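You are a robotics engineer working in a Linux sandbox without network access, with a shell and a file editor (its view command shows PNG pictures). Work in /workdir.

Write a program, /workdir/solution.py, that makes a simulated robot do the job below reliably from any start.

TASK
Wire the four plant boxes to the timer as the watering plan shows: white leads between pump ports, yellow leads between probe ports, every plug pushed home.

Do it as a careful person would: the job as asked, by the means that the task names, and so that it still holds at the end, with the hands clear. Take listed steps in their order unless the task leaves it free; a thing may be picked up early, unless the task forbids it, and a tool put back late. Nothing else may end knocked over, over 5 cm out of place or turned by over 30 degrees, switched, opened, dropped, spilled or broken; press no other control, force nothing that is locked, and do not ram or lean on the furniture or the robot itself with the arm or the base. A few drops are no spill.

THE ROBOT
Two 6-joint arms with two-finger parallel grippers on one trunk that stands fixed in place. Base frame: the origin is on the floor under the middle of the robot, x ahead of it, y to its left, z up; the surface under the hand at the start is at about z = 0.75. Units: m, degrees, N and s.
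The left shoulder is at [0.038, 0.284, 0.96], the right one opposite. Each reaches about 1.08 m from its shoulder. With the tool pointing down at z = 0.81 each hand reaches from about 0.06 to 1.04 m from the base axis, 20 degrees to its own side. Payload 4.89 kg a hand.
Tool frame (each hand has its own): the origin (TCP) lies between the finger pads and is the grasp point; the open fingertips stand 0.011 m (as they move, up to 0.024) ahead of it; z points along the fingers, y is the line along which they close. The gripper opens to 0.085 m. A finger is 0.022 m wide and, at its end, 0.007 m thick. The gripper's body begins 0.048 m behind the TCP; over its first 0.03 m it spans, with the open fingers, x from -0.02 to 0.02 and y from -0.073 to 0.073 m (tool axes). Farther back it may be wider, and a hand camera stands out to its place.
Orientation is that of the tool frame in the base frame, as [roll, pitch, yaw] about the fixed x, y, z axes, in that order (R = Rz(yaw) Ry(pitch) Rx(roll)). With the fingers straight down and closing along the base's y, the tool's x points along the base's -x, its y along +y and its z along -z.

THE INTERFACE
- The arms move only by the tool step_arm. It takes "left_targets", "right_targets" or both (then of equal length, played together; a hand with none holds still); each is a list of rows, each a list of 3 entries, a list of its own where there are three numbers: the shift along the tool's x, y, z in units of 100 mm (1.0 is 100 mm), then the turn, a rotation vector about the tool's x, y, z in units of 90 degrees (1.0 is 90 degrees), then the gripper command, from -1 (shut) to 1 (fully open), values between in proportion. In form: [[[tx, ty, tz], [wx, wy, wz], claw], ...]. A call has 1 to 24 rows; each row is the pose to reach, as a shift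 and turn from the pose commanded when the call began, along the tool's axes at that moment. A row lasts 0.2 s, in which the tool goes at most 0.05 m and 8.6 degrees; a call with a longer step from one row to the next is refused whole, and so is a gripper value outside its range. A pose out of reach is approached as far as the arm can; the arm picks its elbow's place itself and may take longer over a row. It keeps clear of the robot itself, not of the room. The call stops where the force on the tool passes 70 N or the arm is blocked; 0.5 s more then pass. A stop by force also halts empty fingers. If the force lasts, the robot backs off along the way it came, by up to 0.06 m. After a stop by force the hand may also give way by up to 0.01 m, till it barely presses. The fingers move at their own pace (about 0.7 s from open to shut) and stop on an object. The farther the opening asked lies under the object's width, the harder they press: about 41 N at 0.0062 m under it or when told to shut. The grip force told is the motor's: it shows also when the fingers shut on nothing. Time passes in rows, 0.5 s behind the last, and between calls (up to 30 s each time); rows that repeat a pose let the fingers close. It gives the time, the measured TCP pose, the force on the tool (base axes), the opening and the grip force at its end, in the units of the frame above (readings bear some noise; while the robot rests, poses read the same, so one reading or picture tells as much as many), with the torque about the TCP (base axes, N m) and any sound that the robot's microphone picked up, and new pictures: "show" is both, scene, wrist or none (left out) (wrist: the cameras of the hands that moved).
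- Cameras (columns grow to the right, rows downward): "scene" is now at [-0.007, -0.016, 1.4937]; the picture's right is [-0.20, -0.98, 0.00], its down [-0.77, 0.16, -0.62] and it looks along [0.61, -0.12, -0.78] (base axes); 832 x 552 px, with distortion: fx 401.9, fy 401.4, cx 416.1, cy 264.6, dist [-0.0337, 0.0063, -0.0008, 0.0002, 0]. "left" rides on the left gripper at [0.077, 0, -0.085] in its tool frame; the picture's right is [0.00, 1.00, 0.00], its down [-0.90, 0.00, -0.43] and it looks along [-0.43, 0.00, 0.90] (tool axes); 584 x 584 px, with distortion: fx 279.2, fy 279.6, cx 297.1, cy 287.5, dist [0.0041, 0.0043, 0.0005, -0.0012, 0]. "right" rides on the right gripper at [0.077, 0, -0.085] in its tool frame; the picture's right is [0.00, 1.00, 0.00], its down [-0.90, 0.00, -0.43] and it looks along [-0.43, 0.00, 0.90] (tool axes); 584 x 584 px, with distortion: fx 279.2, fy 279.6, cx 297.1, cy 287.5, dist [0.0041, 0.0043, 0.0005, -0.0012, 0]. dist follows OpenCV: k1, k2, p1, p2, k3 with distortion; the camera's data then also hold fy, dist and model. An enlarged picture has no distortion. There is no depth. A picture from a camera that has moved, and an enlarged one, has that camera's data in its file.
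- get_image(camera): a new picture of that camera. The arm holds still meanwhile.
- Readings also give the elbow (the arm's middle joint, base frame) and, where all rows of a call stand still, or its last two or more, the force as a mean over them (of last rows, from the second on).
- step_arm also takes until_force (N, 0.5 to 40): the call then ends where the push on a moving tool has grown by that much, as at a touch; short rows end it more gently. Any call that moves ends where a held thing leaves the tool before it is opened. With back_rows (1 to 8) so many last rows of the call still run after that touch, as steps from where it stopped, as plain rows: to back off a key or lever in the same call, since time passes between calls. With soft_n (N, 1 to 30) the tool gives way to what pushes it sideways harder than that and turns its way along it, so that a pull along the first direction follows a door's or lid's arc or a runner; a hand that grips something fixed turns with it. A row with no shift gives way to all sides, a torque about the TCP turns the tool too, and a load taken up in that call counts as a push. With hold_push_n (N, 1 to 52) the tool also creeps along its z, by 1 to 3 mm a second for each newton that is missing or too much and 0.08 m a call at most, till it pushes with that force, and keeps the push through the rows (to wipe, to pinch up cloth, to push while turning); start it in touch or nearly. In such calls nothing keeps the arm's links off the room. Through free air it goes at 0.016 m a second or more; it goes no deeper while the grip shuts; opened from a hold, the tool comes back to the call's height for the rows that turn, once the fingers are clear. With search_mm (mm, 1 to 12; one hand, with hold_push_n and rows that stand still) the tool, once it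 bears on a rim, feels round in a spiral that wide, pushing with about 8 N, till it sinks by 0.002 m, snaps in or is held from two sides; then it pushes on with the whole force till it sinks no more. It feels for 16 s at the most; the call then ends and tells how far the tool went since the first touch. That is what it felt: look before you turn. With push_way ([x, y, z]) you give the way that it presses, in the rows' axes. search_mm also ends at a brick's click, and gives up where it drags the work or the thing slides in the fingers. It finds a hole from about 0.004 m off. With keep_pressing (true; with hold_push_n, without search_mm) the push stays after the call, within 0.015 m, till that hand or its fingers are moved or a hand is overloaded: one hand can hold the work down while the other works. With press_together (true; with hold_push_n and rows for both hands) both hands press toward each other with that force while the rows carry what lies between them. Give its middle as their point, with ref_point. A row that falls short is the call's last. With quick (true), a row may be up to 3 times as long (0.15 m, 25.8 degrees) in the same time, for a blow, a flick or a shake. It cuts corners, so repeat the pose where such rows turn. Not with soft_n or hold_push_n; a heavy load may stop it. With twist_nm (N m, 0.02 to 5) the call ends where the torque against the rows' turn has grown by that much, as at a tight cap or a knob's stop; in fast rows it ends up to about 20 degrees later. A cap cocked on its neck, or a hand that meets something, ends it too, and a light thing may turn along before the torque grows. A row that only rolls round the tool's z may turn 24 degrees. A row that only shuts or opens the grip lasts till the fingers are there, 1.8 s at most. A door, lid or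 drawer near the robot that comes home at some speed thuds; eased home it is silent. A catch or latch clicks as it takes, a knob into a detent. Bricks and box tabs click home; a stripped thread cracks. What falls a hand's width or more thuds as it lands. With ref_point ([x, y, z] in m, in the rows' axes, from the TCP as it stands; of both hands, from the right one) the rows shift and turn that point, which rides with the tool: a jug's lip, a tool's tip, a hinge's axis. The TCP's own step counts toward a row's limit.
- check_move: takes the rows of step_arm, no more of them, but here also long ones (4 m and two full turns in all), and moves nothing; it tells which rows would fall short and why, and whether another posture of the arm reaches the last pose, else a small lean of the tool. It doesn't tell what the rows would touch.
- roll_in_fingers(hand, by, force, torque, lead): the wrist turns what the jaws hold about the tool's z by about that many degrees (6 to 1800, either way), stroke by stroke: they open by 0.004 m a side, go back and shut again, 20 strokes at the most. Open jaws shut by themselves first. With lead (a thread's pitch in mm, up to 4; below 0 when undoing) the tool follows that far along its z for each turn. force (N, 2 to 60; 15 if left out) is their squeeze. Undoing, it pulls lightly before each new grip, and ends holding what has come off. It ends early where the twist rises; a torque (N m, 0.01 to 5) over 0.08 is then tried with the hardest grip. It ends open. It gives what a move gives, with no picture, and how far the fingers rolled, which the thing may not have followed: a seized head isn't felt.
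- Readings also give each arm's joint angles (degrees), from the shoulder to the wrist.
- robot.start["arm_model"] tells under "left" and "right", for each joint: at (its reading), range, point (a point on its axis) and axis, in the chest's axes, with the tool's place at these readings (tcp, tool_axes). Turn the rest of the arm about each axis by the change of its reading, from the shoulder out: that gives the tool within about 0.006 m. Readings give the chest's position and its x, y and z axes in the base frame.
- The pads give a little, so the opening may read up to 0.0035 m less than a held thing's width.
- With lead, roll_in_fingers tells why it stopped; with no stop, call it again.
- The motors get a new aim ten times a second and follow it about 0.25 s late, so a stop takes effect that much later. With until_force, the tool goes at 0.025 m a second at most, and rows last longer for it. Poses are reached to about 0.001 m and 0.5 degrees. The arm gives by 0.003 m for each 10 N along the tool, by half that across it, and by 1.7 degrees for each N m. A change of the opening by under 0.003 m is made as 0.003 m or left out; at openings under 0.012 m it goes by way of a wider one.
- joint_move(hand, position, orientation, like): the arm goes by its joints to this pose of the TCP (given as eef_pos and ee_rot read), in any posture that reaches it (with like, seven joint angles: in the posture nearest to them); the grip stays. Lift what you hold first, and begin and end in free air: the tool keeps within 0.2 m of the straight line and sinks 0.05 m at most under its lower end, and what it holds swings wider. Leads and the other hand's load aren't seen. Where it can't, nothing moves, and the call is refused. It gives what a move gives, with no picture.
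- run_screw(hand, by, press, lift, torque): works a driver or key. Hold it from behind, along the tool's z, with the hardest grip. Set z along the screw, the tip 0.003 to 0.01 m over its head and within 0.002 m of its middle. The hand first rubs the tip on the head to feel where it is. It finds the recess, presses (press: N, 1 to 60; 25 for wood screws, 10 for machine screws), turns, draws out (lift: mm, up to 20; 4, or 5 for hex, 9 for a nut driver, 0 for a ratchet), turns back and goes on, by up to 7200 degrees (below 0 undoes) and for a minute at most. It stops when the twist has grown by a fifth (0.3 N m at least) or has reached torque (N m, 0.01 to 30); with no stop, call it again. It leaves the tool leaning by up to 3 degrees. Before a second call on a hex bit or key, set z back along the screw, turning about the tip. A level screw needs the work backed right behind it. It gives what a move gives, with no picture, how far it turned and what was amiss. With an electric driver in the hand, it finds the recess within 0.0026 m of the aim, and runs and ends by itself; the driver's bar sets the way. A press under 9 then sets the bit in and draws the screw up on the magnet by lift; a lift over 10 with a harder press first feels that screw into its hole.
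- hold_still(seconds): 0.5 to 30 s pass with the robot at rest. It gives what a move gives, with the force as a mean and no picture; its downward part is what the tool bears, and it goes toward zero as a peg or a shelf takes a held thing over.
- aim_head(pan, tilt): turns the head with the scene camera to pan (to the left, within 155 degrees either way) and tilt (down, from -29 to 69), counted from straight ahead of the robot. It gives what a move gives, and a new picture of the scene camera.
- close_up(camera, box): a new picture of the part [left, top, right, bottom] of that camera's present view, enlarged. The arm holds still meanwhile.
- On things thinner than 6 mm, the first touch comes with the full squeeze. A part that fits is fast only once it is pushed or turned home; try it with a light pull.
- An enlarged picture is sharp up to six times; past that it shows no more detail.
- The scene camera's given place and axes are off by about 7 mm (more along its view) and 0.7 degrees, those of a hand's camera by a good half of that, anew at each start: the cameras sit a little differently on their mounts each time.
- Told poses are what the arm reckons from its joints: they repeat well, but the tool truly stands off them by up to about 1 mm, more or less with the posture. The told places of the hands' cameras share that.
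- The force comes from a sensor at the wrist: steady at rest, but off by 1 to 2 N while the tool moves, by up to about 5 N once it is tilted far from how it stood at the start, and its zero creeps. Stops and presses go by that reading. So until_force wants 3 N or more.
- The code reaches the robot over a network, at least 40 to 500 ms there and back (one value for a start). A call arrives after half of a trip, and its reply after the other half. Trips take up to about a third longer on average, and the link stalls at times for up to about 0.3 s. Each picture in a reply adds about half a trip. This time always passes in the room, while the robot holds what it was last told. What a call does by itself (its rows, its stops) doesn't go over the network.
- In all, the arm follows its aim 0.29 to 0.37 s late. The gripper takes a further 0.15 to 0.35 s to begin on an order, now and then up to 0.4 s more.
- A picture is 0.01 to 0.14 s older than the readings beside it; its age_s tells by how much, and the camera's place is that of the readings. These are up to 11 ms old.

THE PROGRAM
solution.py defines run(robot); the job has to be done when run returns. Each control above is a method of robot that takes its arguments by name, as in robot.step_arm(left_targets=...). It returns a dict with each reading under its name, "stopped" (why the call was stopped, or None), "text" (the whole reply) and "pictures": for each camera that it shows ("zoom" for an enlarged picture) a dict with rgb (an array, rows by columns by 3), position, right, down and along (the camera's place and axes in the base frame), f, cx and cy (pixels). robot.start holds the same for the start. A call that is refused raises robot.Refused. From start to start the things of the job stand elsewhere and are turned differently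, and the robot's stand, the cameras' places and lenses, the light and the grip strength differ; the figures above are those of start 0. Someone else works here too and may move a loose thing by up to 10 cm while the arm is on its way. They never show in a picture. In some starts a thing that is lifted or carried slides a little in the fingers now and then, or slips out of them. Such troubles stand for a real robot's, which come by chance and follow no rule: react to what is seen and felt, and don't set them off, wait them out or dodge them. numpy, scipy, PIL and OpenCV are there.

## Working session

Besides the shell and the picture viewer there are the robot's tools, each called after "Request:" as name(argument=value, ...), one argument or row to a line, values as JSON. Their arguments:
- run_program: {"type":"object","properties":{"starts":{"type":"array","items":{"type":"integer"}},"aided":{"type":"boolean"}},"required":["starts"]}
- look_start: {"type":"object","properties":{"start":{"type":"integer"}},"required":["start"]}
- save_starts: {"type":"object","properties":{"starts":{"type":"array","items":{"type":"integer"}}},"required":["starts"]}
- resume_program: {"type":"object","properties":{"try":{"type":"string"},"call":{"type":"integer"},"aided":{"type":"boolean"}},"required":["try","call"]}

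Start 0 reads:
time: 0.0
left_eef_pos: [0.5626, 0.2032, 1.051]
left_ee_rot: [179.9, 0.0, 179.8]
left_ft_force: [0.0, 0.0, 0.0]
left_moment: [0.0, 0.0, 0.0]
left_finger_gap: 0.0853
left_gripper_force: 0.2
left_joint angles: [9.2, 6.6, 0.0, 96.5, 103.1, 90.1, 9.0]
left_elbow: [0.1071, 0.405, 1.3821]
right_eef_pos: [0.5317, -0.2709, 1.0926]
right_ee_rot: [-180.0, 0.0, 180.0]
right_ft_force: [0.0, 0.0, 0.0]
right_moment: [0.0, 0.0, 0.0]
right_finger_gap: 0.0853
right_gripper_force: 0.1
right_joint angles: [1.9, -1.6, 0.0, 99.0, 97.4, 90.0, 1.9]
right_elbow: [0.0479, -0.4128, 1.3849]
chest position: [-0.0, -0.0001, 0.9599]
chest axes: [[1.0, -0.0004, 0.0], [0.0004, 1.0, 0.0], [0.0, 0.0, 1.0]]
head pan, tilt: [-11.4, 51.5]
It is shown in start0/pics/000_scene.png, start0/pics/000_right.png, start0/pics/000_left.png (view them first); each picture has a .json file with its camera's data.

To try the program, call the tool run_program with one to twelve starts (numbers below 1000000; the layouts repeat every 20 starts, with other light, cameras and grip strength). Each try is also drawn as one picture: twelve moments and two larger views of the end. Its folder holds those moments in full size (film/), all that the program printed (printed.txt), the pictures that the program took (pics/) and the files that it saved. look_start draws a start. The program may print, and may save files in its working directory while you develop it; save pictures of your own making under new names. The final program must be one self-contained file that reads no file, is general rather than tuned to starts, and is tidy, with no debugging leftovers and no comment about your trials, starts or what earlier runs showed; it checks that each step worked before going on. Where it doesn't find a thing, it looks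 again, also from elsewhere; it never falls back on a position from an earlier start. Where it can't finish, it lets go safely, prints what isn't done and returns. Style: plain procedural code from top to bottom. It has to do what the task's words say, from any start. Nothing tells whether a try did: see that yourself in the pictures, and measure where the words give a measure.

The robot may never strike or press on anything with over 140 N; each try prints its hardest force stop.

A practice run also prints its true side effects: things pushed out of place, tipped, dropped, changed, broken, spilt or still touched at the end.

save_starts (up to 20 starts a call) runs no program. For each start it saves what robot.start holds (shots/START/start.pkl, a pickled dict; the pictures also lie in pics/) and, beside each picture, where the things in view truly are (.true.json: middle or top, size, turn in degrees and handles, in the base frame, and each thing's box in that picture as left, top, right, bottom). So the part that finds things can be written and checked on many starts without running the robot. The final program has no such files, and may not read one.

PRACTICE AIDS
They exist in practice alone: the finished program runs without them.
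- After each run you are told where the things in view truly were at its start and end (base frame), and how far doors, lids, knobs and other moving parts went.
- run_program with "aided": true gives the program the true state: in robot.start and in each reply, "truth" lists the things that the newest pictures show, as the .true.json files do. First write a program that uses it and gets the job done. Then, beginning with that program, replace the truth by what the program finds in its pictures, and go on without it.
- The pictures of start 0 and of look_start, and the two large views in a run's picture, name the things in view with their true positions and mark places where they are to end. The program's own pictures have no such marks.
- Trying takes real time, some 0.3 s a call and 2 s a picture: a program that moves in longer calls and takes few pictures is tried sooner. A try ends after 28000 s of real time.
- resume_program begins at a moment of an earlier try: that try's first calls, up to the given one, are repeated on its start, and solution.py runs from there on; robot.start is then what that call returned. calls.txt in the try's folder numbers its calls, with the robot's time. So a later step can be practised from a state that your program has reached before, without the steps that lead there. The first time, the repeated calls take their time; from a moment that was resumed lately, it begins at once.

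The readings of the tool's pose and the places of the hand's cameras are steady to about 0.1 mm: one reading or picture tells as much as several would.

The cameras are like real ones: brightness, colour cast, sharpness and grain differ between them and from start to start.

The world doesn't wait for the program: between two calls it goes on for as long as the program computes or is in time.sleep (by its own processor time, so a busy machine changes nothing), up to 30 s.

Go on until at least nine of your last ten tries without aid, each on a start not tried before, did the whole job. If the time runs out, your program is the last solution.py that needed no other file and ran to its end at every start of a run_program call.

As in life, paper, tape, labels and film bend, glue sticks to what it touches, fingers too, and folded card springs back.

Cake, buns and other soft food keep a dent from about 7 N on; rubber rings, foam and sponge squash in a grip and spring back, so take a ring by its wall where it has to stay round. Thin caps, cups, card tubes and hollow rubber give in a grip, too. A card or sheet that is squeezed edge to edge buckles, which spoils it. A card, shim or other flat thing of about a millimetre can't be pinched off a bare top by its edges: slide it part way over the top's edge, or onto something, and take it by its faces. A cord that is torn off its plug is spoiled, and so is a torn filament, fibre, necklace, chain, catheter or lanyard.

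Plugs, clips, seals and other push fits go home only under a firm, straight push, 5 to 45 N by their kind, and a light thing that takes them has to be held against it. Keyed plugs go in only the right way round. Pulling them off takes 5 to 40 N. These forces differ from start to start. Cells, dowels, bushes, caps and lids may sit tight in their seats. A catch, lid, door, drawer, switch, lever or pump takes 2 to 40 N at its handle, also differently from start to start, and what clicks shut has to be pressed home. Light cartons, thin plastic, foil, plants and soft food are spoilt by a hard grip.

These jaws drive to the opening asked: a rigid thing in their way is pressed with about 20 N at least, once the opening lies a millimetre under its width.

```bash
cd /workdir; ls -laR . | head -50; cat start0/pics/*.json; nproc; free -g; python3 -c "import cv2, numpy, scipy; print(cv2.__version__, numpy.__version__, scipy.__version__)"; python3 --version
```

```text
.:
total 16
drwxr-xr-x  4 agent agent 4096 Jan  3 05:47 .
drwxr-xr-x 22 root  root  4096 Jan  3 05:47 ..
drwxr-xr-x  2 agent agent 4096 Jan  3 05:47 pics
drwxr-xr-x  3 agent agent 4096 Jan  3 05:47 start0

./pics:
total 8
drwxr-xr-x 2 agent agent 4096 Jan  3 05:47 .
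drwxr-xr-x 4 agent agent 4096 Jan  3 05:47 ..

./start0:
total 12
drwxr-xr-x 3 agent agent 4096 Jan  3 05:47 .
drwxr-xr-x 4 agent agent 4096 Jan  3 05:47 ..
drwxr-xr-x 2 agent agent 4096 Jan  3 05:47 pics

./start0/pics:
total 1664
drwxr-xr-x 2 agent agent   4096 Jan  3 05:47 .
drwxr-xr-x 3 agent agent   4096 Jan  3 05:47 ..
-rw-r--r-- 1 agent agent    274 Jan  1  1970 000_left.json
-rw-r--r-- 1 agent agent 520027 Jan  1  1970 000_left.png
-rw-r--r-- 1 agent agent    272 Jan  1  1970 000_right.json
-rw-r--r-- 1 agent agent 480165 Jan  1  1970 000_right.png
-rw-r--r-- 1 agent agent    275 Jan  1  1970 000_scene.json
-rw-r--r-- 1 agent agent 676949 Jan  1  1970 000_scene.png
{"position": [0.4852, 0.2034, 1.1349], "right": [0.0047, 1.0, 0.0013], "down": [0.9018, -0.0048, 0.4321], "along": [0.4321, -0.0008, -0.9018], "f": 279.2, "cx": 297.1, "cy": 287.5, "fy": 279.6, "dist": [0.0041, 0.0043, 0.0005, -0.0012, 0], "model": "radial", "age_s": 0.051}{"position": [0.4546, -0.271, 1.1777], "right": [0.0016, 1.0, 0.0001], "down": [0.9019, -0.0015, 0.432], "along": [0.432, -0.0006, -0.9019], "f": 279.2, "cx": 297.1, "cy": 287.5, "fy": 279.6, "dist": [0.0041, 0.0043, 0.0005, -0.0012, 0], "model": "radial", "age_s": 0.029}{"position": [-0.007, -0.016, 1.4937], "right": [-0.1988, -0.98, 0.0], "down": [-0.7674, 0.1557, -0.622], "along": [0.6095, -0.1237, -0.7831], "f": 401.9, "cx": 416.1, "cy": 264.6, "fy": 401.4, "dist": [-0.0337, 0.0063, -0.0008, 0.0002, 0], "model": "radial", "age_s": 0.046}2
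               total        used        free      shared  buff/cache   available
Mem:               3           0           3           0           0           3
Swap:              0           0           0
4.12.0 2.3.5 1.16.1
Python 3.13.15
```

View /workdir/start0/pics/000_scene.png

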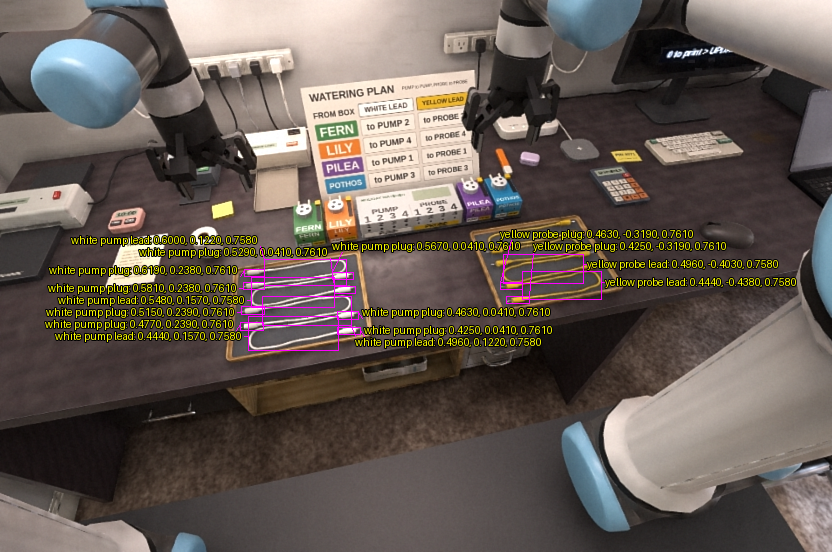

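View /workdir/start0/pics/000_left.png

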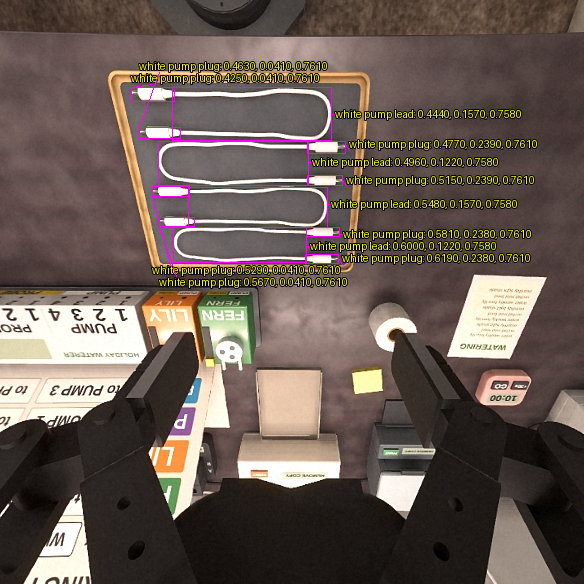

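View /workdir/start0/pics/000_right.png

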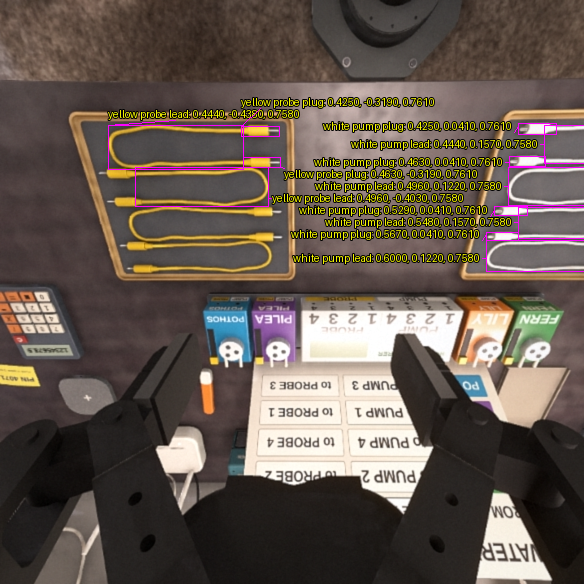

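Request:
save_starts(
  starts=[0,1,2,3,4,5,6,7,8,9,10,11,12,13,14,15,16,17,18,19],
)

```text
shots/0: start.pkl, pics/000_scene.true.json, pics/000_right.true.json, pics/000_left.true.json
shots/1: start.pkl, pics/000_scene.true.json, pics/000_right.true.json, pics/000_left.true.json
shots/2: start.pkl, pics/000_scene.true.json, pics/000_right.true.json, pics/000_left.true.json
shots/3: start.pkl, pics/000_scene.true.json, pics/000_right.true.json, pics/000_left.true.json
shots/4: start.pkl, pics/000_scene.true.json, pics/000_right.true.json, pics/000_left.true.json
shots/5: start.pkl, pics/000_scene.true.json, pics/000_right.true.json, pics/000_left.true.json
shots/6: start.pkl, pics/000_scene.true.json, pics/000_right.true.json, pics/000_left.true.json
shots/7: start.pkl, pics/000_scene.true.json, pics/000_right.true.json, pics/000_left.true.json
shots/8: start.pkl, pics/000_scene.true.json, pics/000_right.true.json, pics/000_left.true.json
shots/9: start.pkl, pics/000_scene.true.json, pics/000_right.true.json, pics/000_left.true.json
shots/10: start.pkl, pics/000_scene.true.json, pics/000_right.true.json, pics/000_left.true.json
shots/11: start.pkl, pics/000_scene.true.json, pics/000_right.true.json, pics/000_left.true.json
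shots/12: start.pkl, pics/000_scene.true.json, pics/000_right.true.json, pics/000_left.true.json
shots/13: start.pkl, pics/000_scene.true.json, pics/000_right.true.json, pics/000_left.true.json
shots/14: start.pkl, pics/000_scene.true.json, pics/000_right.true.json, pics/000_left.true.json
shots/15: start.pkl, pics/000_scene.true.json, pics/000_right.true.json, pics/000_left.true.json
shots/16: start.pkl, pics/000_scene.true.json, pics/000_right.true.json, pics/000_left.true.json
shots/17: start.pkl, pics/000_scene.true.json, pics/000_right.true.json, pics/000_left.true.json
shots/18: start.pkl, pics/000_scene.true.json, pics/000_right.true.json, pics/000_left.true.json
shots/19: start.pkl, pics/000_scene.true.json, pics/000_right.true.json, pics/000_left.true.json
```

```bash
cd /workdir; ls -la shots/0 shots/0/pics; python3 -c "
import pickle,json
d=pickle.load(open('shots/0/start.pkl','rb'))
for k,v in d.items():
    if k=='pictures':
        for c,p in v.items():
            print(c,{a:(b if a!='rgb' else b.shape) for a,b in p.items()})
    else: print(k,repr(v))
"; cat shots/0/pics/000_scene.true.json | head -c 5000
```

```text
shots/0:
total 3364
drwxr-xr-x  3 agent agent    4096 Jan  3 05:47 .
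drwxr-xr-x 22 agent agent    4096 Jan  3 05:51 ..
drwxr-xr-x  2 agent agent    4096 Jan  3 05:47 pics
-rw-r--r--  1 agent agent 3429141 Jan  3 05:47 start.pkl

shots/0/pics:
total 1672
drwxr-xr-x 2 agent agent   4096 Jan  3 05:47 .
drwxr-xr-x 3 agent agent   4096 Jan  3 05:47 ..
-rw-r--r-- 1 agent agent    274 Jan  1  1970 000_left.json
-rw-r--r-- 1 agent agent 523808 Jan  1  1970 000_left.png
-rw-r--r-- 1 agent agent   2961 Jan  1  1970 000_left.true.json
-rw-r--r-- 1 agent agent    272 Jan  1  1970 000_right.json
-rw-r--r-- 1 agent agent 473213 Jan  1  1970 000_right.png
-rw-r--r-- 1 agent agent   2963 Jan  1  1970 000_right.true.json
-rw-r--r-- 1 agent agent    275 Jan  1  1970 000_scene.json
-rw-r--r-- 1 agent agent 676458 Jan  1  1970 000_scene.png
-rw-r--r-- 1 agent agent   3079 Jan  1  1970 000_scene.true.json
stopped None
text 'time: 0.0\nleft_eef_pos: [0.5626, 0.2032, 1.051]\nleft_ee_rot: [179.9, 0.0, 179.8]\nleft_ft_force: [0.0, 0.0, 0.0]\nleft_moment: [0.0, 0.0, 0.0]\nleft_finger_gap: 0.0853\nleft_gripper_force: 0.2\nleft_joint angles: [9.2, 6.6, 0.0, 96.5, 103.1, 90.1, 9.0]\nleft_elbow: [0.1071, 0.405, 1.3821]\nright_eef_pos: [0.5317, -0.2709, 1.0926]\nright_ee_rot: [-180.0, 0.0, 180.0]\nright_ft_force: [0.0, 0.0, 0.0]\nright_moment: [0.0, 0.0, 0.0]\nright_finger_gap: 0.0853\nright_gripper_force: 0.1\nright_joint angles: [1.9, -1.6, 0.0, 99.0, 97.4, 90.0, 1.9]\nright_elbow: [0.0479, -0.4128, 1.3849]\nchest position: [-0.0, -0.0001, 0.9599]\nchest axes: [[1.0, -0.0004, 0.0], [0.0004, 1.0, 0.0], [0.0, 0.0, 1.0]]\nhead pan, tilt: [-11.4, 51.5]'
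time 0.0
left_eef_pos [0.5626, 0.2032, 1.051]
left_ee_rot [179.9, 0.0, 179.8]
left_ft_force [0.0, 0.0, 0.0]
left_moment [0.0, 0.0, 0.0]
left_finger_gap 0.0853
left_gripper_force 0.2
left_joint angles [9.2, 6.6, 0.0, 96.5, 103.1, 90.1, 9.0]
left_elbow [0.1071, 0.405, 1.3821]
right_eef_pos [0.5317, -0.2709, 1.0926]
right_ee_rot [-180.0, 0.0, 180.0]
right_ft_force [0.0, 0.0, 0.0]
right_moment [0.0, 0.0, 0.0]
right_finger_gap 0.0853
right_gripper_force 0.1
right_joint angles [1.9, -1.6, 0.0, 99.0, 97.4, 90.0, 1.9]
right_elbow [0.0479, -0.4128, 1.3849]
chest position [-0.0, -0.0001, 0.9599]
chest axes [[1.0, -0.0004, 0.0], [0.0004, 1.0, 0.0], [0.0, 0.0, 1.0]]
head pan, tilt [-11.4, 51.5]
scene {'position': array([-0.007 , -0.016 ,  1.4937]), 'right': array([-0.1988, -0.98  ,  0.    ]), 'down': array([-0.7674,  0.1557, -0.622 ]), 'along': array([ 0.6095, -0.1237, -0.7831]), 'f': 401.9, 'cx': 416.1, 'cy': 264.6, 'fy': 401.4, 'dist': array([-0.0337,  0.0063, -0.0008,  0.0002,  0.    ]), 'model': 'radial', 'age_s': 0.046, 'rgb': (552, 832, 3)}
right {'position': array([ 0.4546, -0.271 ,  1.1777]), 'right': array([1.6e-03, 1.0e+00, 1.0e-04]), 'down': array([ 0.9019, -0.0015,  0.432 ]), 'along': array([ 4.320e-01, -6.000e-04, -9.019e-01]), 'f': 279.2, 'cx': 297.1, 'cy': 287.5, 'fy': 279.6, 'dist': array([ 0.0041,  0.0043,  0.0005, -0.0012,  0.    ]), 'model': 'radial', 'age_s': 0.029, 'rgb': (584, 584, 3)}
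left {'position': array([0.4852, 0.2034, 1.1349]), 'right': array([0.0047, 1.    , 0.0013]), 'down': array([ 0.9018, -0.0048,  0.4321]), 'along': array([ 4.321e-01, -8.000e-04, -9.018e-01]), 'f': 279.2, 'cx': 297.1, 'cy': 287.5, 'fy': 279.6, 'dist': array([ 0.0041,  0.0043,  0.0005, -0.0012,  0.    ]), 'model': 'radial', 'age_s': 0.051, 'rgb': (584, 584, 3)}
arm_model {'left': {'at': [9.15, 6.62, 0.0, 96.54, 103.14, 90.05, 8.96], 'range': [[-170.0, 170.0], [-95.0, 112.0], [0.0, 0.0], [2.0, 164.0], [-66.0, 273.0], [-170.0, 170.0], [-175.0, 175.0]], 'point': [[0.06, 0.42, 0.0], [0.0381, 0.2838, 0.0], [0.0381, 0.2838, 0.0], [0.1073, 0.4053, 0.4222], [0.4841, 0.3446, 0.3329], [0.4639, 0.2192, 0.3329], [0.5626, 0.2034, 0.2329]], 'axis': [[0.0, 0.0, -1.0], [0.159, 0.9873, 0.0], [0.0, 0.0, 0.0], [0.159, 0.9873, 0.0], [-0.159, -0.9873, 0.0], [0.9873, -0.159, -0.0003], [0.0001, -0.001, 1.0]], 'slides': [False, False, False, False, False, False, False], 'tcp': [0.5626, 0.2035, 0.0908], 'tool_axes': [[-1.0, 0.0034, 0.0001], [0.0034, 1.0, 0.001], [-0.0001, 0.001, -1.0]]}, 'right': {'at': [1.87, -1.63, 0.0, 99.03, 97.38, 90.03, 1.89], 'range': [[-170.0, 170.0], [-95.0, 112.0], [0.0, 0.0], [2.0, 164.0], [-66.0, 273.0], [-170.0, 170.0], [-175.0, 175.0]], 'point': [[0.06, -0.42, 0.0], [0.0555, -0.2821, 0.0], [0.0555, -0.2821, 0.0], [0.0477, -0.4134, 0.4248], [0.4362, -0.4007, 0.3743], [0.4321, -0.2738, 0.3743], [0.532, -0.2706, 0.2743]], 'axis': [[0.0, 0.0, 1.0], [-0.0326, 0.9995, 0.0], [0.0, 0.0, 0.0], [-0.0326, 0.9995, 0.0], [0.0326, -0.9995, 0.0], [-0.9995, -0.0326, 0.0004], [-0.0004, -0.0005, -1.0]], 'slides': [False, False, False, False, False, False, False], 'tcp': [0.5319, -0.2706, 0.1322], 'tool_axes': [[-1.0, 0.0004, 0.0004], [0.0004, 1.0, -0.0005], [-0.0004, -0.0005, -1.0]]}}
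{"time_s": 0.0, "things": [{"name": "white pump lead", "centre": [0.444, 0.157, 0.758], "corners": [[0.425, 0.062, 0.761], [0.463, 0.062, 0.761], [0.463, 0.235, 0.757], [0.43, 0.237, 0.757]], "top_z": 0.761, "box": [248, 316, 338, 350]}, {"name": "white pump plug", "centre": [0.425, 0.041, 0.761], "size": [0.012, 0.012, 0.046], "yaw": 180.0, "tilt": 90, "foot_top_z": [0.755, 0.767], "box": [337, 327, 360, 334]}, {"name": "white pump plug", "centre": [0.463, 0.041, 0.761], "size": [0.012, 0.012, 0.046], "yaw": 180.0, "tilt": 90, "foot_top_z": [0.755, 0.767], "box": [337, 311, 358, 319]}, {"name": "white pump lead", "centre": [0.496, 0.122, 0.758], "corners": [[0.484, 0.037, 0.757], [0.508, 0.037, 0.757], [0.515, 0.218, 0.761], [0.477, 0.218, 0.761]], "top_z": 0.761, "box": [262, 296, 351, 325]}, {"name": "white pump plug", "centre": [0.477, 0.239, 0.761], "size": [0.012, 0.012, 0.046], "yaw": 0.0, "tilt": 90, "foot_top_z": [0.755, 0.767], "box": [240, 322, 263, 330]}, {"name": "white pump plug", "centre": [0.515, 0.239, 0.761], "size": [0.012, 0.012, 0.046], "yaw": 0.0, "tilt": 90, "foot_top_z": [0.755, 0.767], "box": [241, 306, 264, 314]}, {"name": "white pump lead", "centre": [0.548, 0.157, 0.758], "corners": [[0.529, 0.062, 0.761], [0.567, 0.062, 0.761], [0.567, 0.235, 0.757], [0.534, 0.237, 0.757]], "top_z": 0.761, "box": [251, 277, 334, 307]}, {"name": "white pump plug", "centre": [0.529, 0.041, 0.761], "size": [0.012, 0.012, 0.046], "yaw": 180.0, "tilt": 90, "foot_top_z": [0.755, 0.767], "box": [334, 286, 355, 293]}, {"name": "white pump plug", "centre": [0.567, 0.041, 0.761], "size": [0.012, 0.012, 0.046], "yaw": 180.0, "tilt": 90, "foot_top_z": [0.755, 0.767], "box": [332, 272, 353, 279]}, {"name": "white pump lead", "centre": [0.6, 0.122, 0.758], "corners": [[0.588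, 0.037, 0.757], [0.612, 0.037, 0.757], [0.619, 0.218, 0.761], [0.581, 0.218, 0.761]], "top_z": 0.761, "box": [264, 259, 346, 285]}, {"name": "white pump plug", "centre": [0.581, 0.238, 0.761], "size": [0.012, 0.012, 0.046], "yaw": 0.0, "tilt": 90, "foot_top_z": [0.755, 0.767], "box": [243, 282, 264, 289]}, {"name": "white pump plug", "centre": [0.619, 0.238, 0.761], "size": [0.012, 0.012, 0.046], "yaw": 0.0, "tilt": 90, "foot_top_z": [0.755, 0.767], "box": [244, 269, 264, 276]}, {"name": "yellow probe lead", "centre": [0.444, -0.438, 0.758], "corners": [[0.43, -0.516, 0.757], [0.464, -0.516, 0.757], [0.463, -0.342, 0.761], [0.425, -0.342, 0.761]], "top_z": 0.761, "box": [522, 271, 601, 299]}, {"name": "yellow probe plug", "centre": [0.425, -0.319, 0.761], "size": [0.012, 0.012, 0.05], "yaw": 0.0, "tilt": 90, "foot_top_z": [0.755, 0.767], "box": [506, 296, 529, 303]}, {"name": "yellow probe plug", "centre": [0.463, -0.319, 0.761], "size": [0.012, 0.012, 0.05], "yaw": 0.0, "tilt": 90, "foot_top_z": [0.755, 0.767], "box": [500, 282, 522, 289]}, {"name": "yellow probe lead", "centre": [0.496, -0.403, 0.758], "corners": [[0.477, -0.498, 0.761], [0.515, -0.498, 0.761], [0.507, -0.32, 0.757], [0.479, -0.32, 0.757]], "top_z": 0.761, "box": [503, 254, 583, 283]}]}
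```

```bash
cd /workdir; mkdir -p v; python3 -c "
import cv2,numpy as np
for k in range(0,20,4):
    ims=[cv2.imread(f'shots/{i}/pics/000_scene.png') for i in range(k,k+4)]
    print([im.shape for im in ims])
    cv2.imwrite(f'v/sc{k}.png',np.vstack([np.hstack(ims[:2]),np.hstack(ims[2:])]))
"
```

```text
[(552, 832, 3), (552, 832, 3), (552, 832, 3), (552, 832, 3)]
[(552, 832, 3), (552, 832, 3), (552, 832, 3), (552, 832, 3)]
[(552, 832, 3), (552, 832, 3), (552, 832, 3), (552, 832, 3)]
[(552, 832, 3), (552, 832, 3), (552, 832, 3), (552, 832, 3)]
[(552, 832, 3), (552, 832, 3), (552, 832, 3), (552, 832, 3)]
```

View /workdir/v/sc0.png

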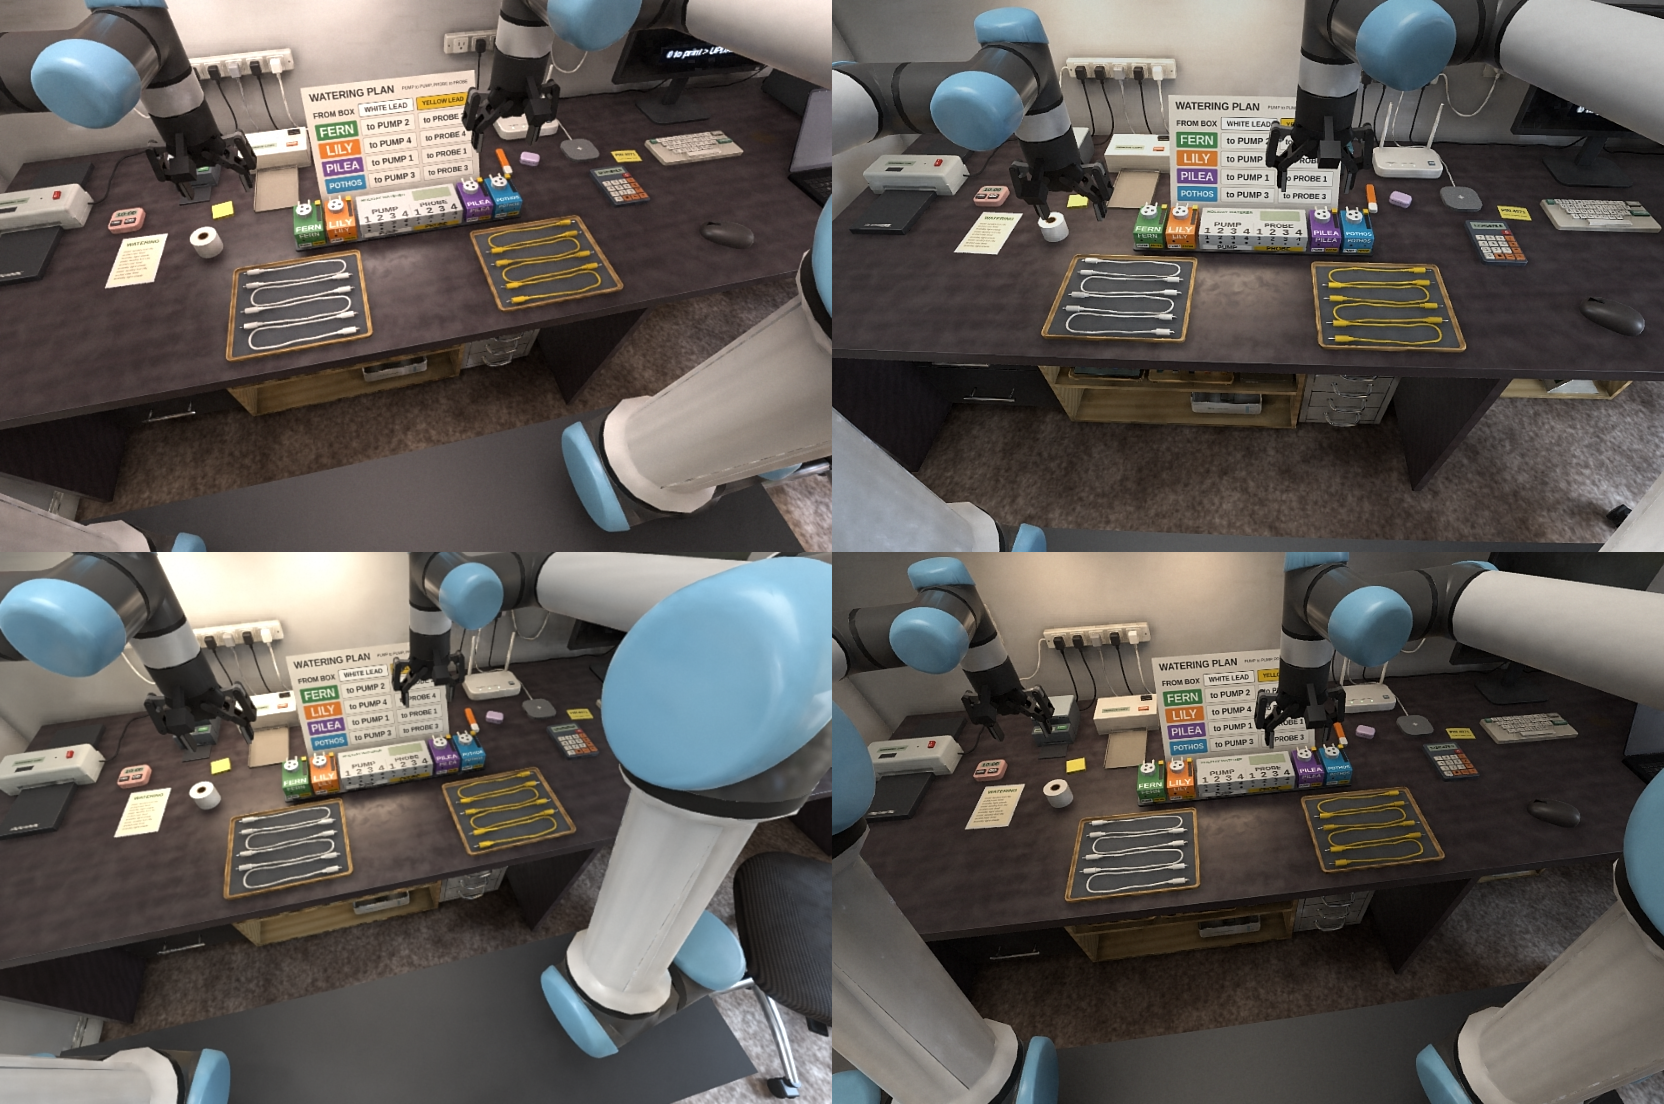

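View /workdir/v/sc4.png

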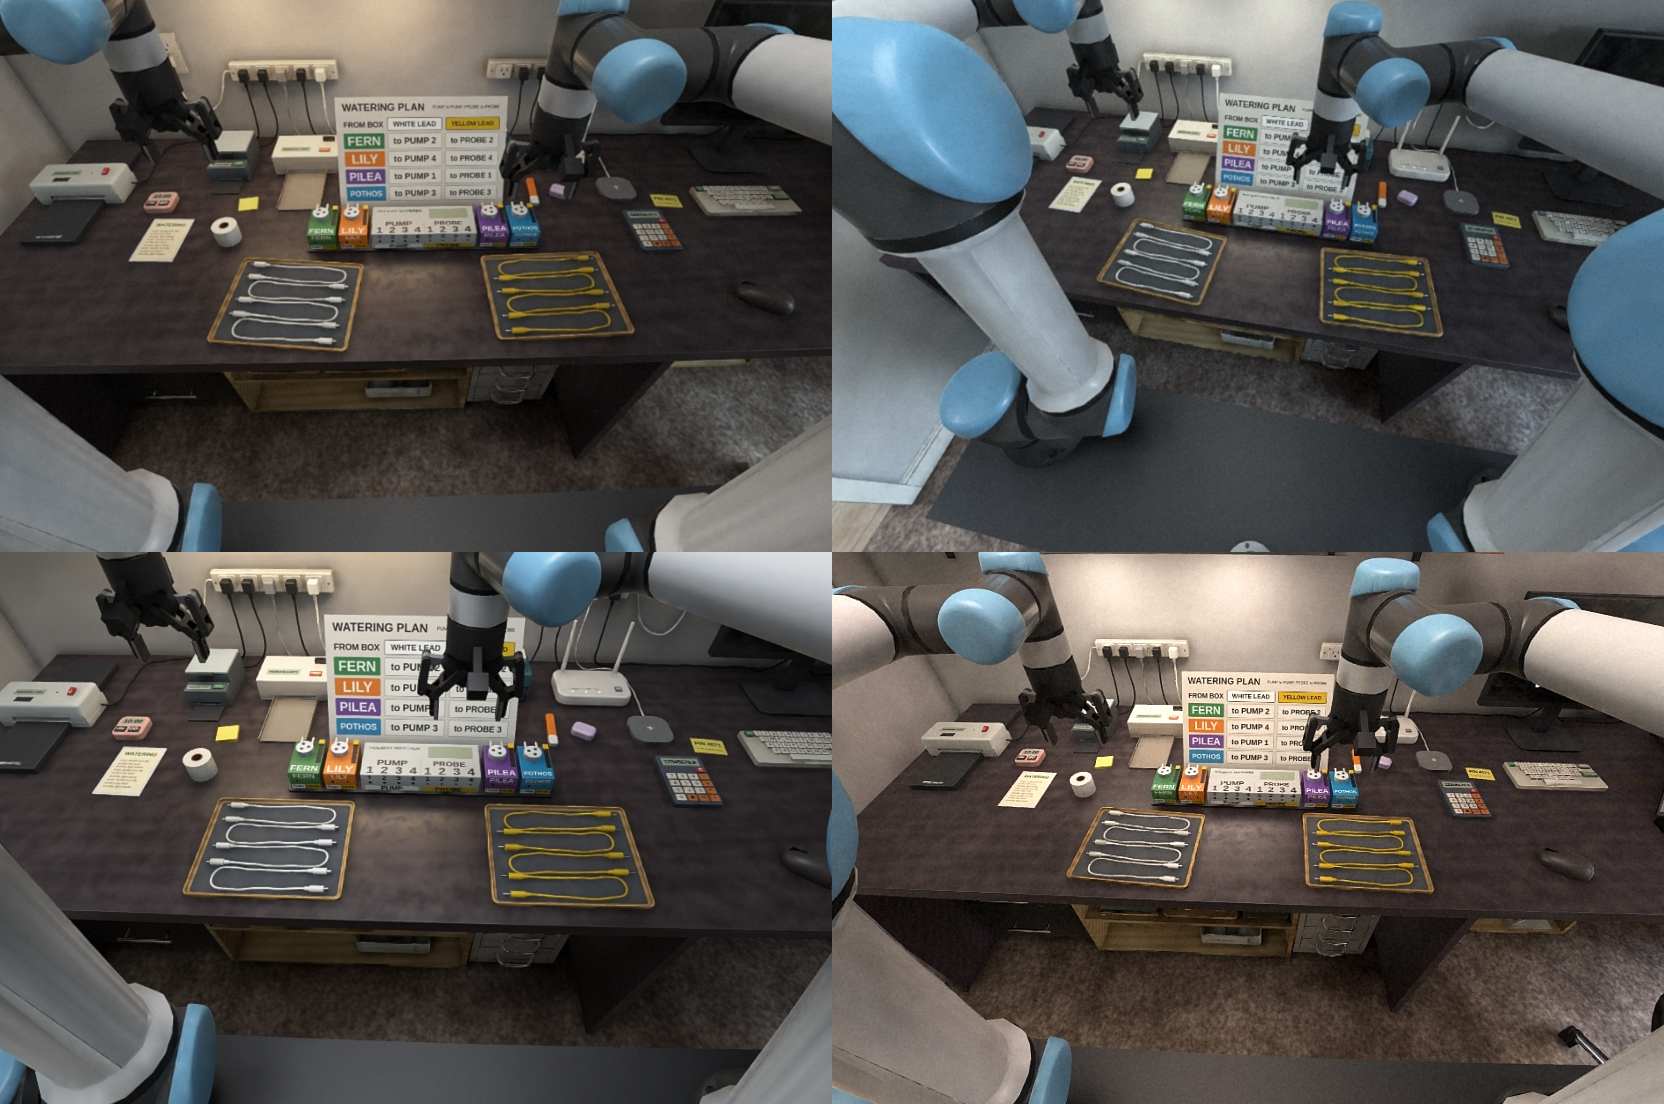

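```bash
cd /workdir; python3 -c "
import pickle,json,collections
for i in range(20):
    d=pickle.load(open(f'shots/{i}/start.pkl','rb'))
    th={}
    for c in ['scene','left','right']:
        for t in json.load(open(f'shots/{i}/pics/000_{c}.true.json'))['things']:
            th[(t['name'],tuple(t.get('centre',t.get('top',[]))))]=t
    print(i,collections.Counter(k[0] for k in th), d['left_eef_pos'],d['right_eef_pos'],d['head pan, tilt'],d['chest position'])
    for n in ['white pump plug','yellow probe plug']:
        p=[t for k,t in th.items() if k[0]==n]
        if p: print('    ',n,[(t['centre'],t['yaw']) for t in (p[0],p[-1])],p[0]['size'])
"
```

```text
0 Counter({'white pump plug': 8, 'white pump lead': 4, 'yellow probe lead': 2, 'yellow probe plug': 2}) [0.5626, 0.2032, 1.051] [0.5317, -0.2709, 1.0926] [-11.4, 51.5] [-0.0, -0.0001, 0.9599]
     white pump plug [([0.425, 0.041, 0.761], 180.0), ([0.619, 0.238, 0.761], 0.0)] [0.012, 0.012, 0.046]
     yellow probe plug [([0.425, -0.319, 0.761], 0.0), ([0.463, -0.319, 0.761], 0.0)] [0.012, 0.012, 0.05]
1 Counter({'white pump plug': 8, 'white pump lead': 4, 'yellow probe lead': 2, 'yellow probe plug': 2}) [0.5648, 0.3029, 1.0344] [0.5549, -0.0822, 1.1073] [1.3, 45.8] [-0.0, -0.0001, 0.96]
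     white pump plug [([0.53, 0.184, 0.761], 180.0), ([0.724, 0.381, 0.761], 0.0)] [0.012, 0.012, 0.046]
     yellow probe plug [([0.525, -0.169, 0.761], 0.0), ([0.563, -0.169, 0.761], 0.0)] [0.012, 0.012, 0.05]
2 Counter({'white pump plug': 8, 'white pump lead': 4, 'yellow probe lead': 2, 'yellow probe plug': 2}) [0.5215, 0.2054, 1.0945] [0.6308, -0.1837, 1.0426] [-12.7, 52.9] [0.0001, 0.0001, 0.9601]
     white pump plug [([0.432, 0.086, 0.761], -179.0), ([0.624, 0.286, 0.761], 1.0)] [0.012, 0.012, 0.046]
     yellow probe plug [([0.418, -0.278, 0.761], 1.0), ([0.457, -0.277, 0.761], 1.0)] [0.012, 0.012, 0.05]
3 Counter({'white pump plug': 8, 'white pump lead': 4, 'yellow probe lead': 2, 'yellow probe plug': 2}) [0.6848, 0.3593, 1.0308] [0.5379, -0.1575, 1.0727] [-8.3, 49.3] [0.0, -0.0001, 0.9601]
     white pump plug [([0.475, 0.091, 0.761], 180.0), ([0.669, 0.288, 0.761], 0.0)] [0.012, 0.012, 0.046]
     yellow probe plug [([0.475, -0.269, 0.761], 0.0), ([0.513, -0.269, 0.761], 0.0)] [0.012, 0.012, 0.05]
4 Counter({'white pump plug': 8, 'white pump lead': 4, 'yellow probe lead': 2, 'yellow probe plug': 2}) [0.5928, 0.3591, 1.1129] [0.5525, -0.2213, 1.063] [-1.8, 48.0] [-0.0001, 0.0001, 0.96]
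     white pump plug [([0.462, 0.168, 0.761], 175.0), ([0.674, 0.346, 0.761], -5.0)] [0.012, 0.012, 0.046]
     yellow probe plug [([0.478, -0.225, 0.761], 2.0), ([0.516, -0.224, 0.761], 2.0)] [0.012, 0.012, 0.05]
5 Counter({'white pump plug': 8, 'white pump lead': 4, 'yellow probe lead': 2, 'yellow probe plug': 2}) [0.6338, 0.4298, 1.1075] [0.5596, -0.0296, 1.0486] [10.9, 53.5] [-0.0, -0.0001, 0.9599]
     white pump plug [([0.411, 0.256, 0.761], 175.0), ([0.622, 0.436, 0.761], -5.0)] [0.012, 0.012, 0.046]
     yellow probe plug [([0.418, -0.126, 0.761], 2.0), ([0.456, -0.125, 0.761], 2.0)] [0.012, 0.012, 0.05]
6 Counter({'white pump plug': 8, 'white pump lead': 4, 'yellow probe lead': 2, 'yellow probe plug': 2}) [0.6216, 0.3886, 1.1095] [0.5569, -0.0595, 1.0602] [1.7, 50.2] [0.0, 0.0, 0.96]
     white pump plug [([0.425, 0.191, 0.761], 180.0), ([0.619, 0.388, 0.761], 0.0)] [0.012, 0.012, 0.046]
     yellow probe plug [([0.425, -0.169, 0.761], 0.0), ([0.463, -0.169, 0.761], 0.0)] [0.012, 0.012, 0.05]
7 Counter({'white pump plug': 8, 'white pump lead': 4, 'yellow probe lead': 2, 'yellow probe plug': 2}) [0.593, 0.3333, 1.0909] [0.5412, -0.1455, 1.0862] [1.3, 45.6] [0.0001, -0.0001, 0.96]
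     white pump plug [([0.521, 0.197, 0.761], 176.0), ([0.727, 0.381, 0.761], -4.0)] [0.012, 0.012, 0.046]
     yellow probe plug [([0.534, -0.161, 0.761], -2.0), ([0.572, -0.162, 0.761], -2.0)] [0.012, 0.012, 0.05]
8 Counter({'white pump plug': 8, 'white pump lead': 4, 'yellow probe lead': 2, 'yellow probe plug': 2}) [0.6242, 0.2454, 1.0899] [0.6462, -0.1931, 1.0251] [-11.3, 52.6] [0.0002, -0.0001, 0.9601]
     white pump plug [([0.421, 0.104, 0.761], 178.0), ([0.623, 0.293, 0.761], -2.0)] [0.012, 0.012, 0.046]
     yellow probe plug [([0.424, -0.277, 0.761], 2.0), ([0.462, -0.276, 0.761], 2.0)] [0.012, 0.012, 0.05]
9 Counter({'white pump plug': 8, 'white pump lead': 4, 'yellow probe lead': 2, 'yellow probe plug': 2}) [0.5042, 0.2451, 1.0943] [0.511, -0.2306, 1.1119] [-6.1, 46.3] [-0.0001, -0.0002, 0.96]
     white pump plug [([0.525, 0.091, 0.761], 180.0), ([0.719, 0.288, 0.761], 0.0)] [0.012, 0.012, 0.046]
     yellow probe plug [([0.525, -0.269, 0.761], 0.0), ([0.563, -0.269, 0.761], 0.0)] [0.012, 0.012, 0.05]
10 Counter({'white pump plug': 8, 'white pump lead': 4, 'yellow probe lead': 2, 'yellow probe plug': 2}) [0.5495, 0.4165, 1.0726] [0.5563, -0.069, 1.0909] [-1.8, 50.2] [0.0001, 0.0, 0.9601]
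     white pump plug [([0.425, 0.191, 0.761], 180.0), ([0.619, 0.388, 0.761], 0.0)] [0.012, 0.012, 0.046]
     yellow probe plug [([0.421, -0.173, 0.761], 0.0), ([0.459, -0.173, 0.761], 0.0)] [0.012, 0.012, 0.05]
11 Counter({'white pump plug': 8, 'white pump lead': 4, 'yellow probe lead': 2, 'yellow probe plug': 2}) [0.5594, 0.4031, 1.0167] [0.5424, -0.1404, 1.0933] [7.7, 47.7] [-0.0001, 0.0001, 0.9601]
     white pump plug [([0.517, 0.238, 0.761], 177.0), ([0.72, 0.427, 0.761], -3.0)] [0.012, 0.012, 0.046]
     yellow probe plug [([0.525, -0.119, 0.761], 0.0), ([0.563, -0.119, 0.761], 0.0)] [0.012, 0.012, 0.05]
12 Counter({'white pump plug': 8, 'white pump lead': 4, 'yellow probe lead': 2, 'yellow probe plug': 2}) [0.606, 0.3442, 1.0883] [0.5277, -0.1887, 1.0499] [-3.3, 44.8] [0.0, 0.0001, 0.96]
     white pump plug [([0.575, 0.091, 0.761], 180.0), ([0.769, 0.288, 0.761], 0.0)] [0.012, 0.012, 0.046]
     yellow probe plug [([0.562, -0.276, 0.761], 4.0), ([0.6, -0.274, 0.761], 4.0)] [0.012, 0.012, 0.05]
13 Counter({'white pump plug': 8, 'white pump lead': 4, 'yellow probe lead': 2, 'yellow probe plug': 2}) [0.6374, 0.3089, 1.0361] [0.6636, -0.2542, 1.0371] [-2.2, 46.4] [-0.0001, 0.0002, 0.9599]
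     white pump plug [([0.515, 0.145, 0.761], 178.0), ([0.717, 0.335, 0.761], -2.0)] [0.012, 0.012, 0.046]
     yellow probe plug [([0.52, -0.226, 0.761], 3.0), ([0.558, -0.224, 0.761], 3.0)] [0.012, 0.012, 0.05]
14 Counter({'white pump plug': 8, 'white pump lead': 4, 'yellow probe lead': 2, 'yellow probe plug': 2}) [0.6645, 0.3255, 1.0219] [0.6659, -0.2552, 1.0219] [-6.0, 47.7] [0.0001, -0.0001, 0.9596]
     white pump plug [([0.479, 0.084, 0.761], -180.0), ([0.672, 0.282, 0.761], 0.0)] [0.012, 0.012, 0.046]
     yellow probe plug [([0.461, -0.28, 0.761], 3.0), ([0.499, -0.278, 0.761], 3.0)] [0.012, 0.012, 0.05]
15 Counter({'white pump plug': 8, 'white pump lead': 4, 'yellow probe lead': 2, 'yellow probe plug': 2}) [0.5502, 0.3971, 1.0636] [0.4717, -0.047, 1.12] [6.6, 50.9] [-0.0, 0.0001, 0.9601]
     white pump plug [([0.428, 0.241, 0.761], -178.0), ([0.617, 0.444, 0.761], 2.0)] [0.012, 0.012, 0.046]
     yellow probe plug [([0.425, -0.119, 0.761], 0.0), ([0.463, -0.119, 0.761], 0.0)] [0.012, 0.012, 0.05]
16 Counter({'white pump plug': 8, 'white pump lead': 4, 'yellow probe lead': 2, 'yellow probe plug': 2}) [0.6601, 0.3228, 1.0935] [0.6815, -0.2795, 1.0662] [-7.3, 50.6] [0.0, -0.0001, 0.9601]
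     white pump plug [([0.425, 0.091, 0.761], 180.0), ([0.619, 0.288, 0.761], 0.0)] [0.012, 0.012, 0.046]
     yellow probe plug [([0.425, -0.269, 0.761], 0.0), ([0.463, -0.269, 0.761], 0.0)] [0.012, 0.012, 0.05]
17 Counter({'white pump plug': 8, 'white pump lead': 4, 'yellow probe lead': 2, 'yellow probe plug': 2}) [0.627, 0.4646, 1.1144] [0.5414, -0.1456, 1.1022] [-4.3, 50.4] [-0.0001, -0.0001, 0.9598]
     white pump plug [([0.465, 0.202, 0.761], 177.0), ([0.67, 0.389, 0.761], -3.0)] [0.012, 0.012, 0.046]
     yellow probe plug [([0.475, -0.169, 0.761], 0.0), ([0.513, -0.169, 0.761], 0.0)] [0.012, 0.012, 0.05]
18 Counter({'white pump plug': 8, 'white pump lead': 4, 'yellow probe lead': 2, 'yellow probe plug': 2}) [0.6287, 0.4505, 1.0425] [0.5937, -0.1725, 1.0734] [-1.9, 48.5] [-0.0002, 0.0001, 0.9602]
     white pump plug [([0.476, 0.192, 0.761], 178.0), ([0.676, 0.383, 0.761], -2.0)] [0.012, 0.012, 0.046]
     yellow probe plug [([0.475, -0.169, 0.761], 0.0), ([0.513, -0.169, 0.761], 0.0)] [0.012, 0.012, 0.05]
19 Counter({'white pump plug': 8, 'white pump lead': 4, 'yellow probe lead': 2, 'yellow probe plug': 2}) [0.5529, 0.3892, 1.1143] [0.5571, -0.0632, 1.0404] [1.2, 47.7] [-0.0001, -0.0002, 0.96]
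     white pump plug [([0.481, 0.248, 0.761], 180.0), ([0.676, 0.444, 0.761], 0.0)] [0.012, 0.012, 0.046]
     yellow probe plug [([0.475, -0.119, 0.761], 0.0), ([0.513, -0.119, 0.761], 0.0)] [0.012, 0.012, 0.05]
```

```bash
cd /workdir; cat > lib.py <<'E'
import numpy as np, cv2, pickle, json
def proj(p,P):
    P=np.atleast_2d(np.asarray(P,float))-np.asarray(p['position'])
    x=P@np.asarray(p['right']);y=P@np.asarray(p['down']);z=P@np.asarray(p['along'])
    x=x/z;y=y/z
    k=p.get('dist')
    if k is not None:
        r=x*x+y*y; s=1+k[0]*r+k[1]*r*r+k[4]*r**3
        x,y=x*s+2*k[2]*x*y+k[3]*(r+2*x*x),y*s+k[2]*(r+2*y*y)+2*k[3]*x*y
    return np.stack([p['f']*x+p['cx'],p.get('fy',p['f'])*y+p['cy']],1)
E
python3 -c "
from lib import *
ims=[]
for i in range(8,20):
    d=pickle.load(open(f'shots/{i}/start.pkl','rb'))
    t=json.load(open(f'shots/{i}/pics/000_scene.true.json'))['things']
    c=np.array(t[1]['centre'])+[0.33,-0.18,0.05]
    p=d['pictures']['scene'];u=proj(p,c)[0].astype(int)
    im=p['rgb'][u[1]-130:u[1]+140,u[0]-200:u[0]+200,::-1]
    ims.append(im)
cv2.imwrite('v/a.png',np.vstack([np.hstack(ims[k:k+4]) for k in (0,4,8)]))
"
```

```text
(no output)
```

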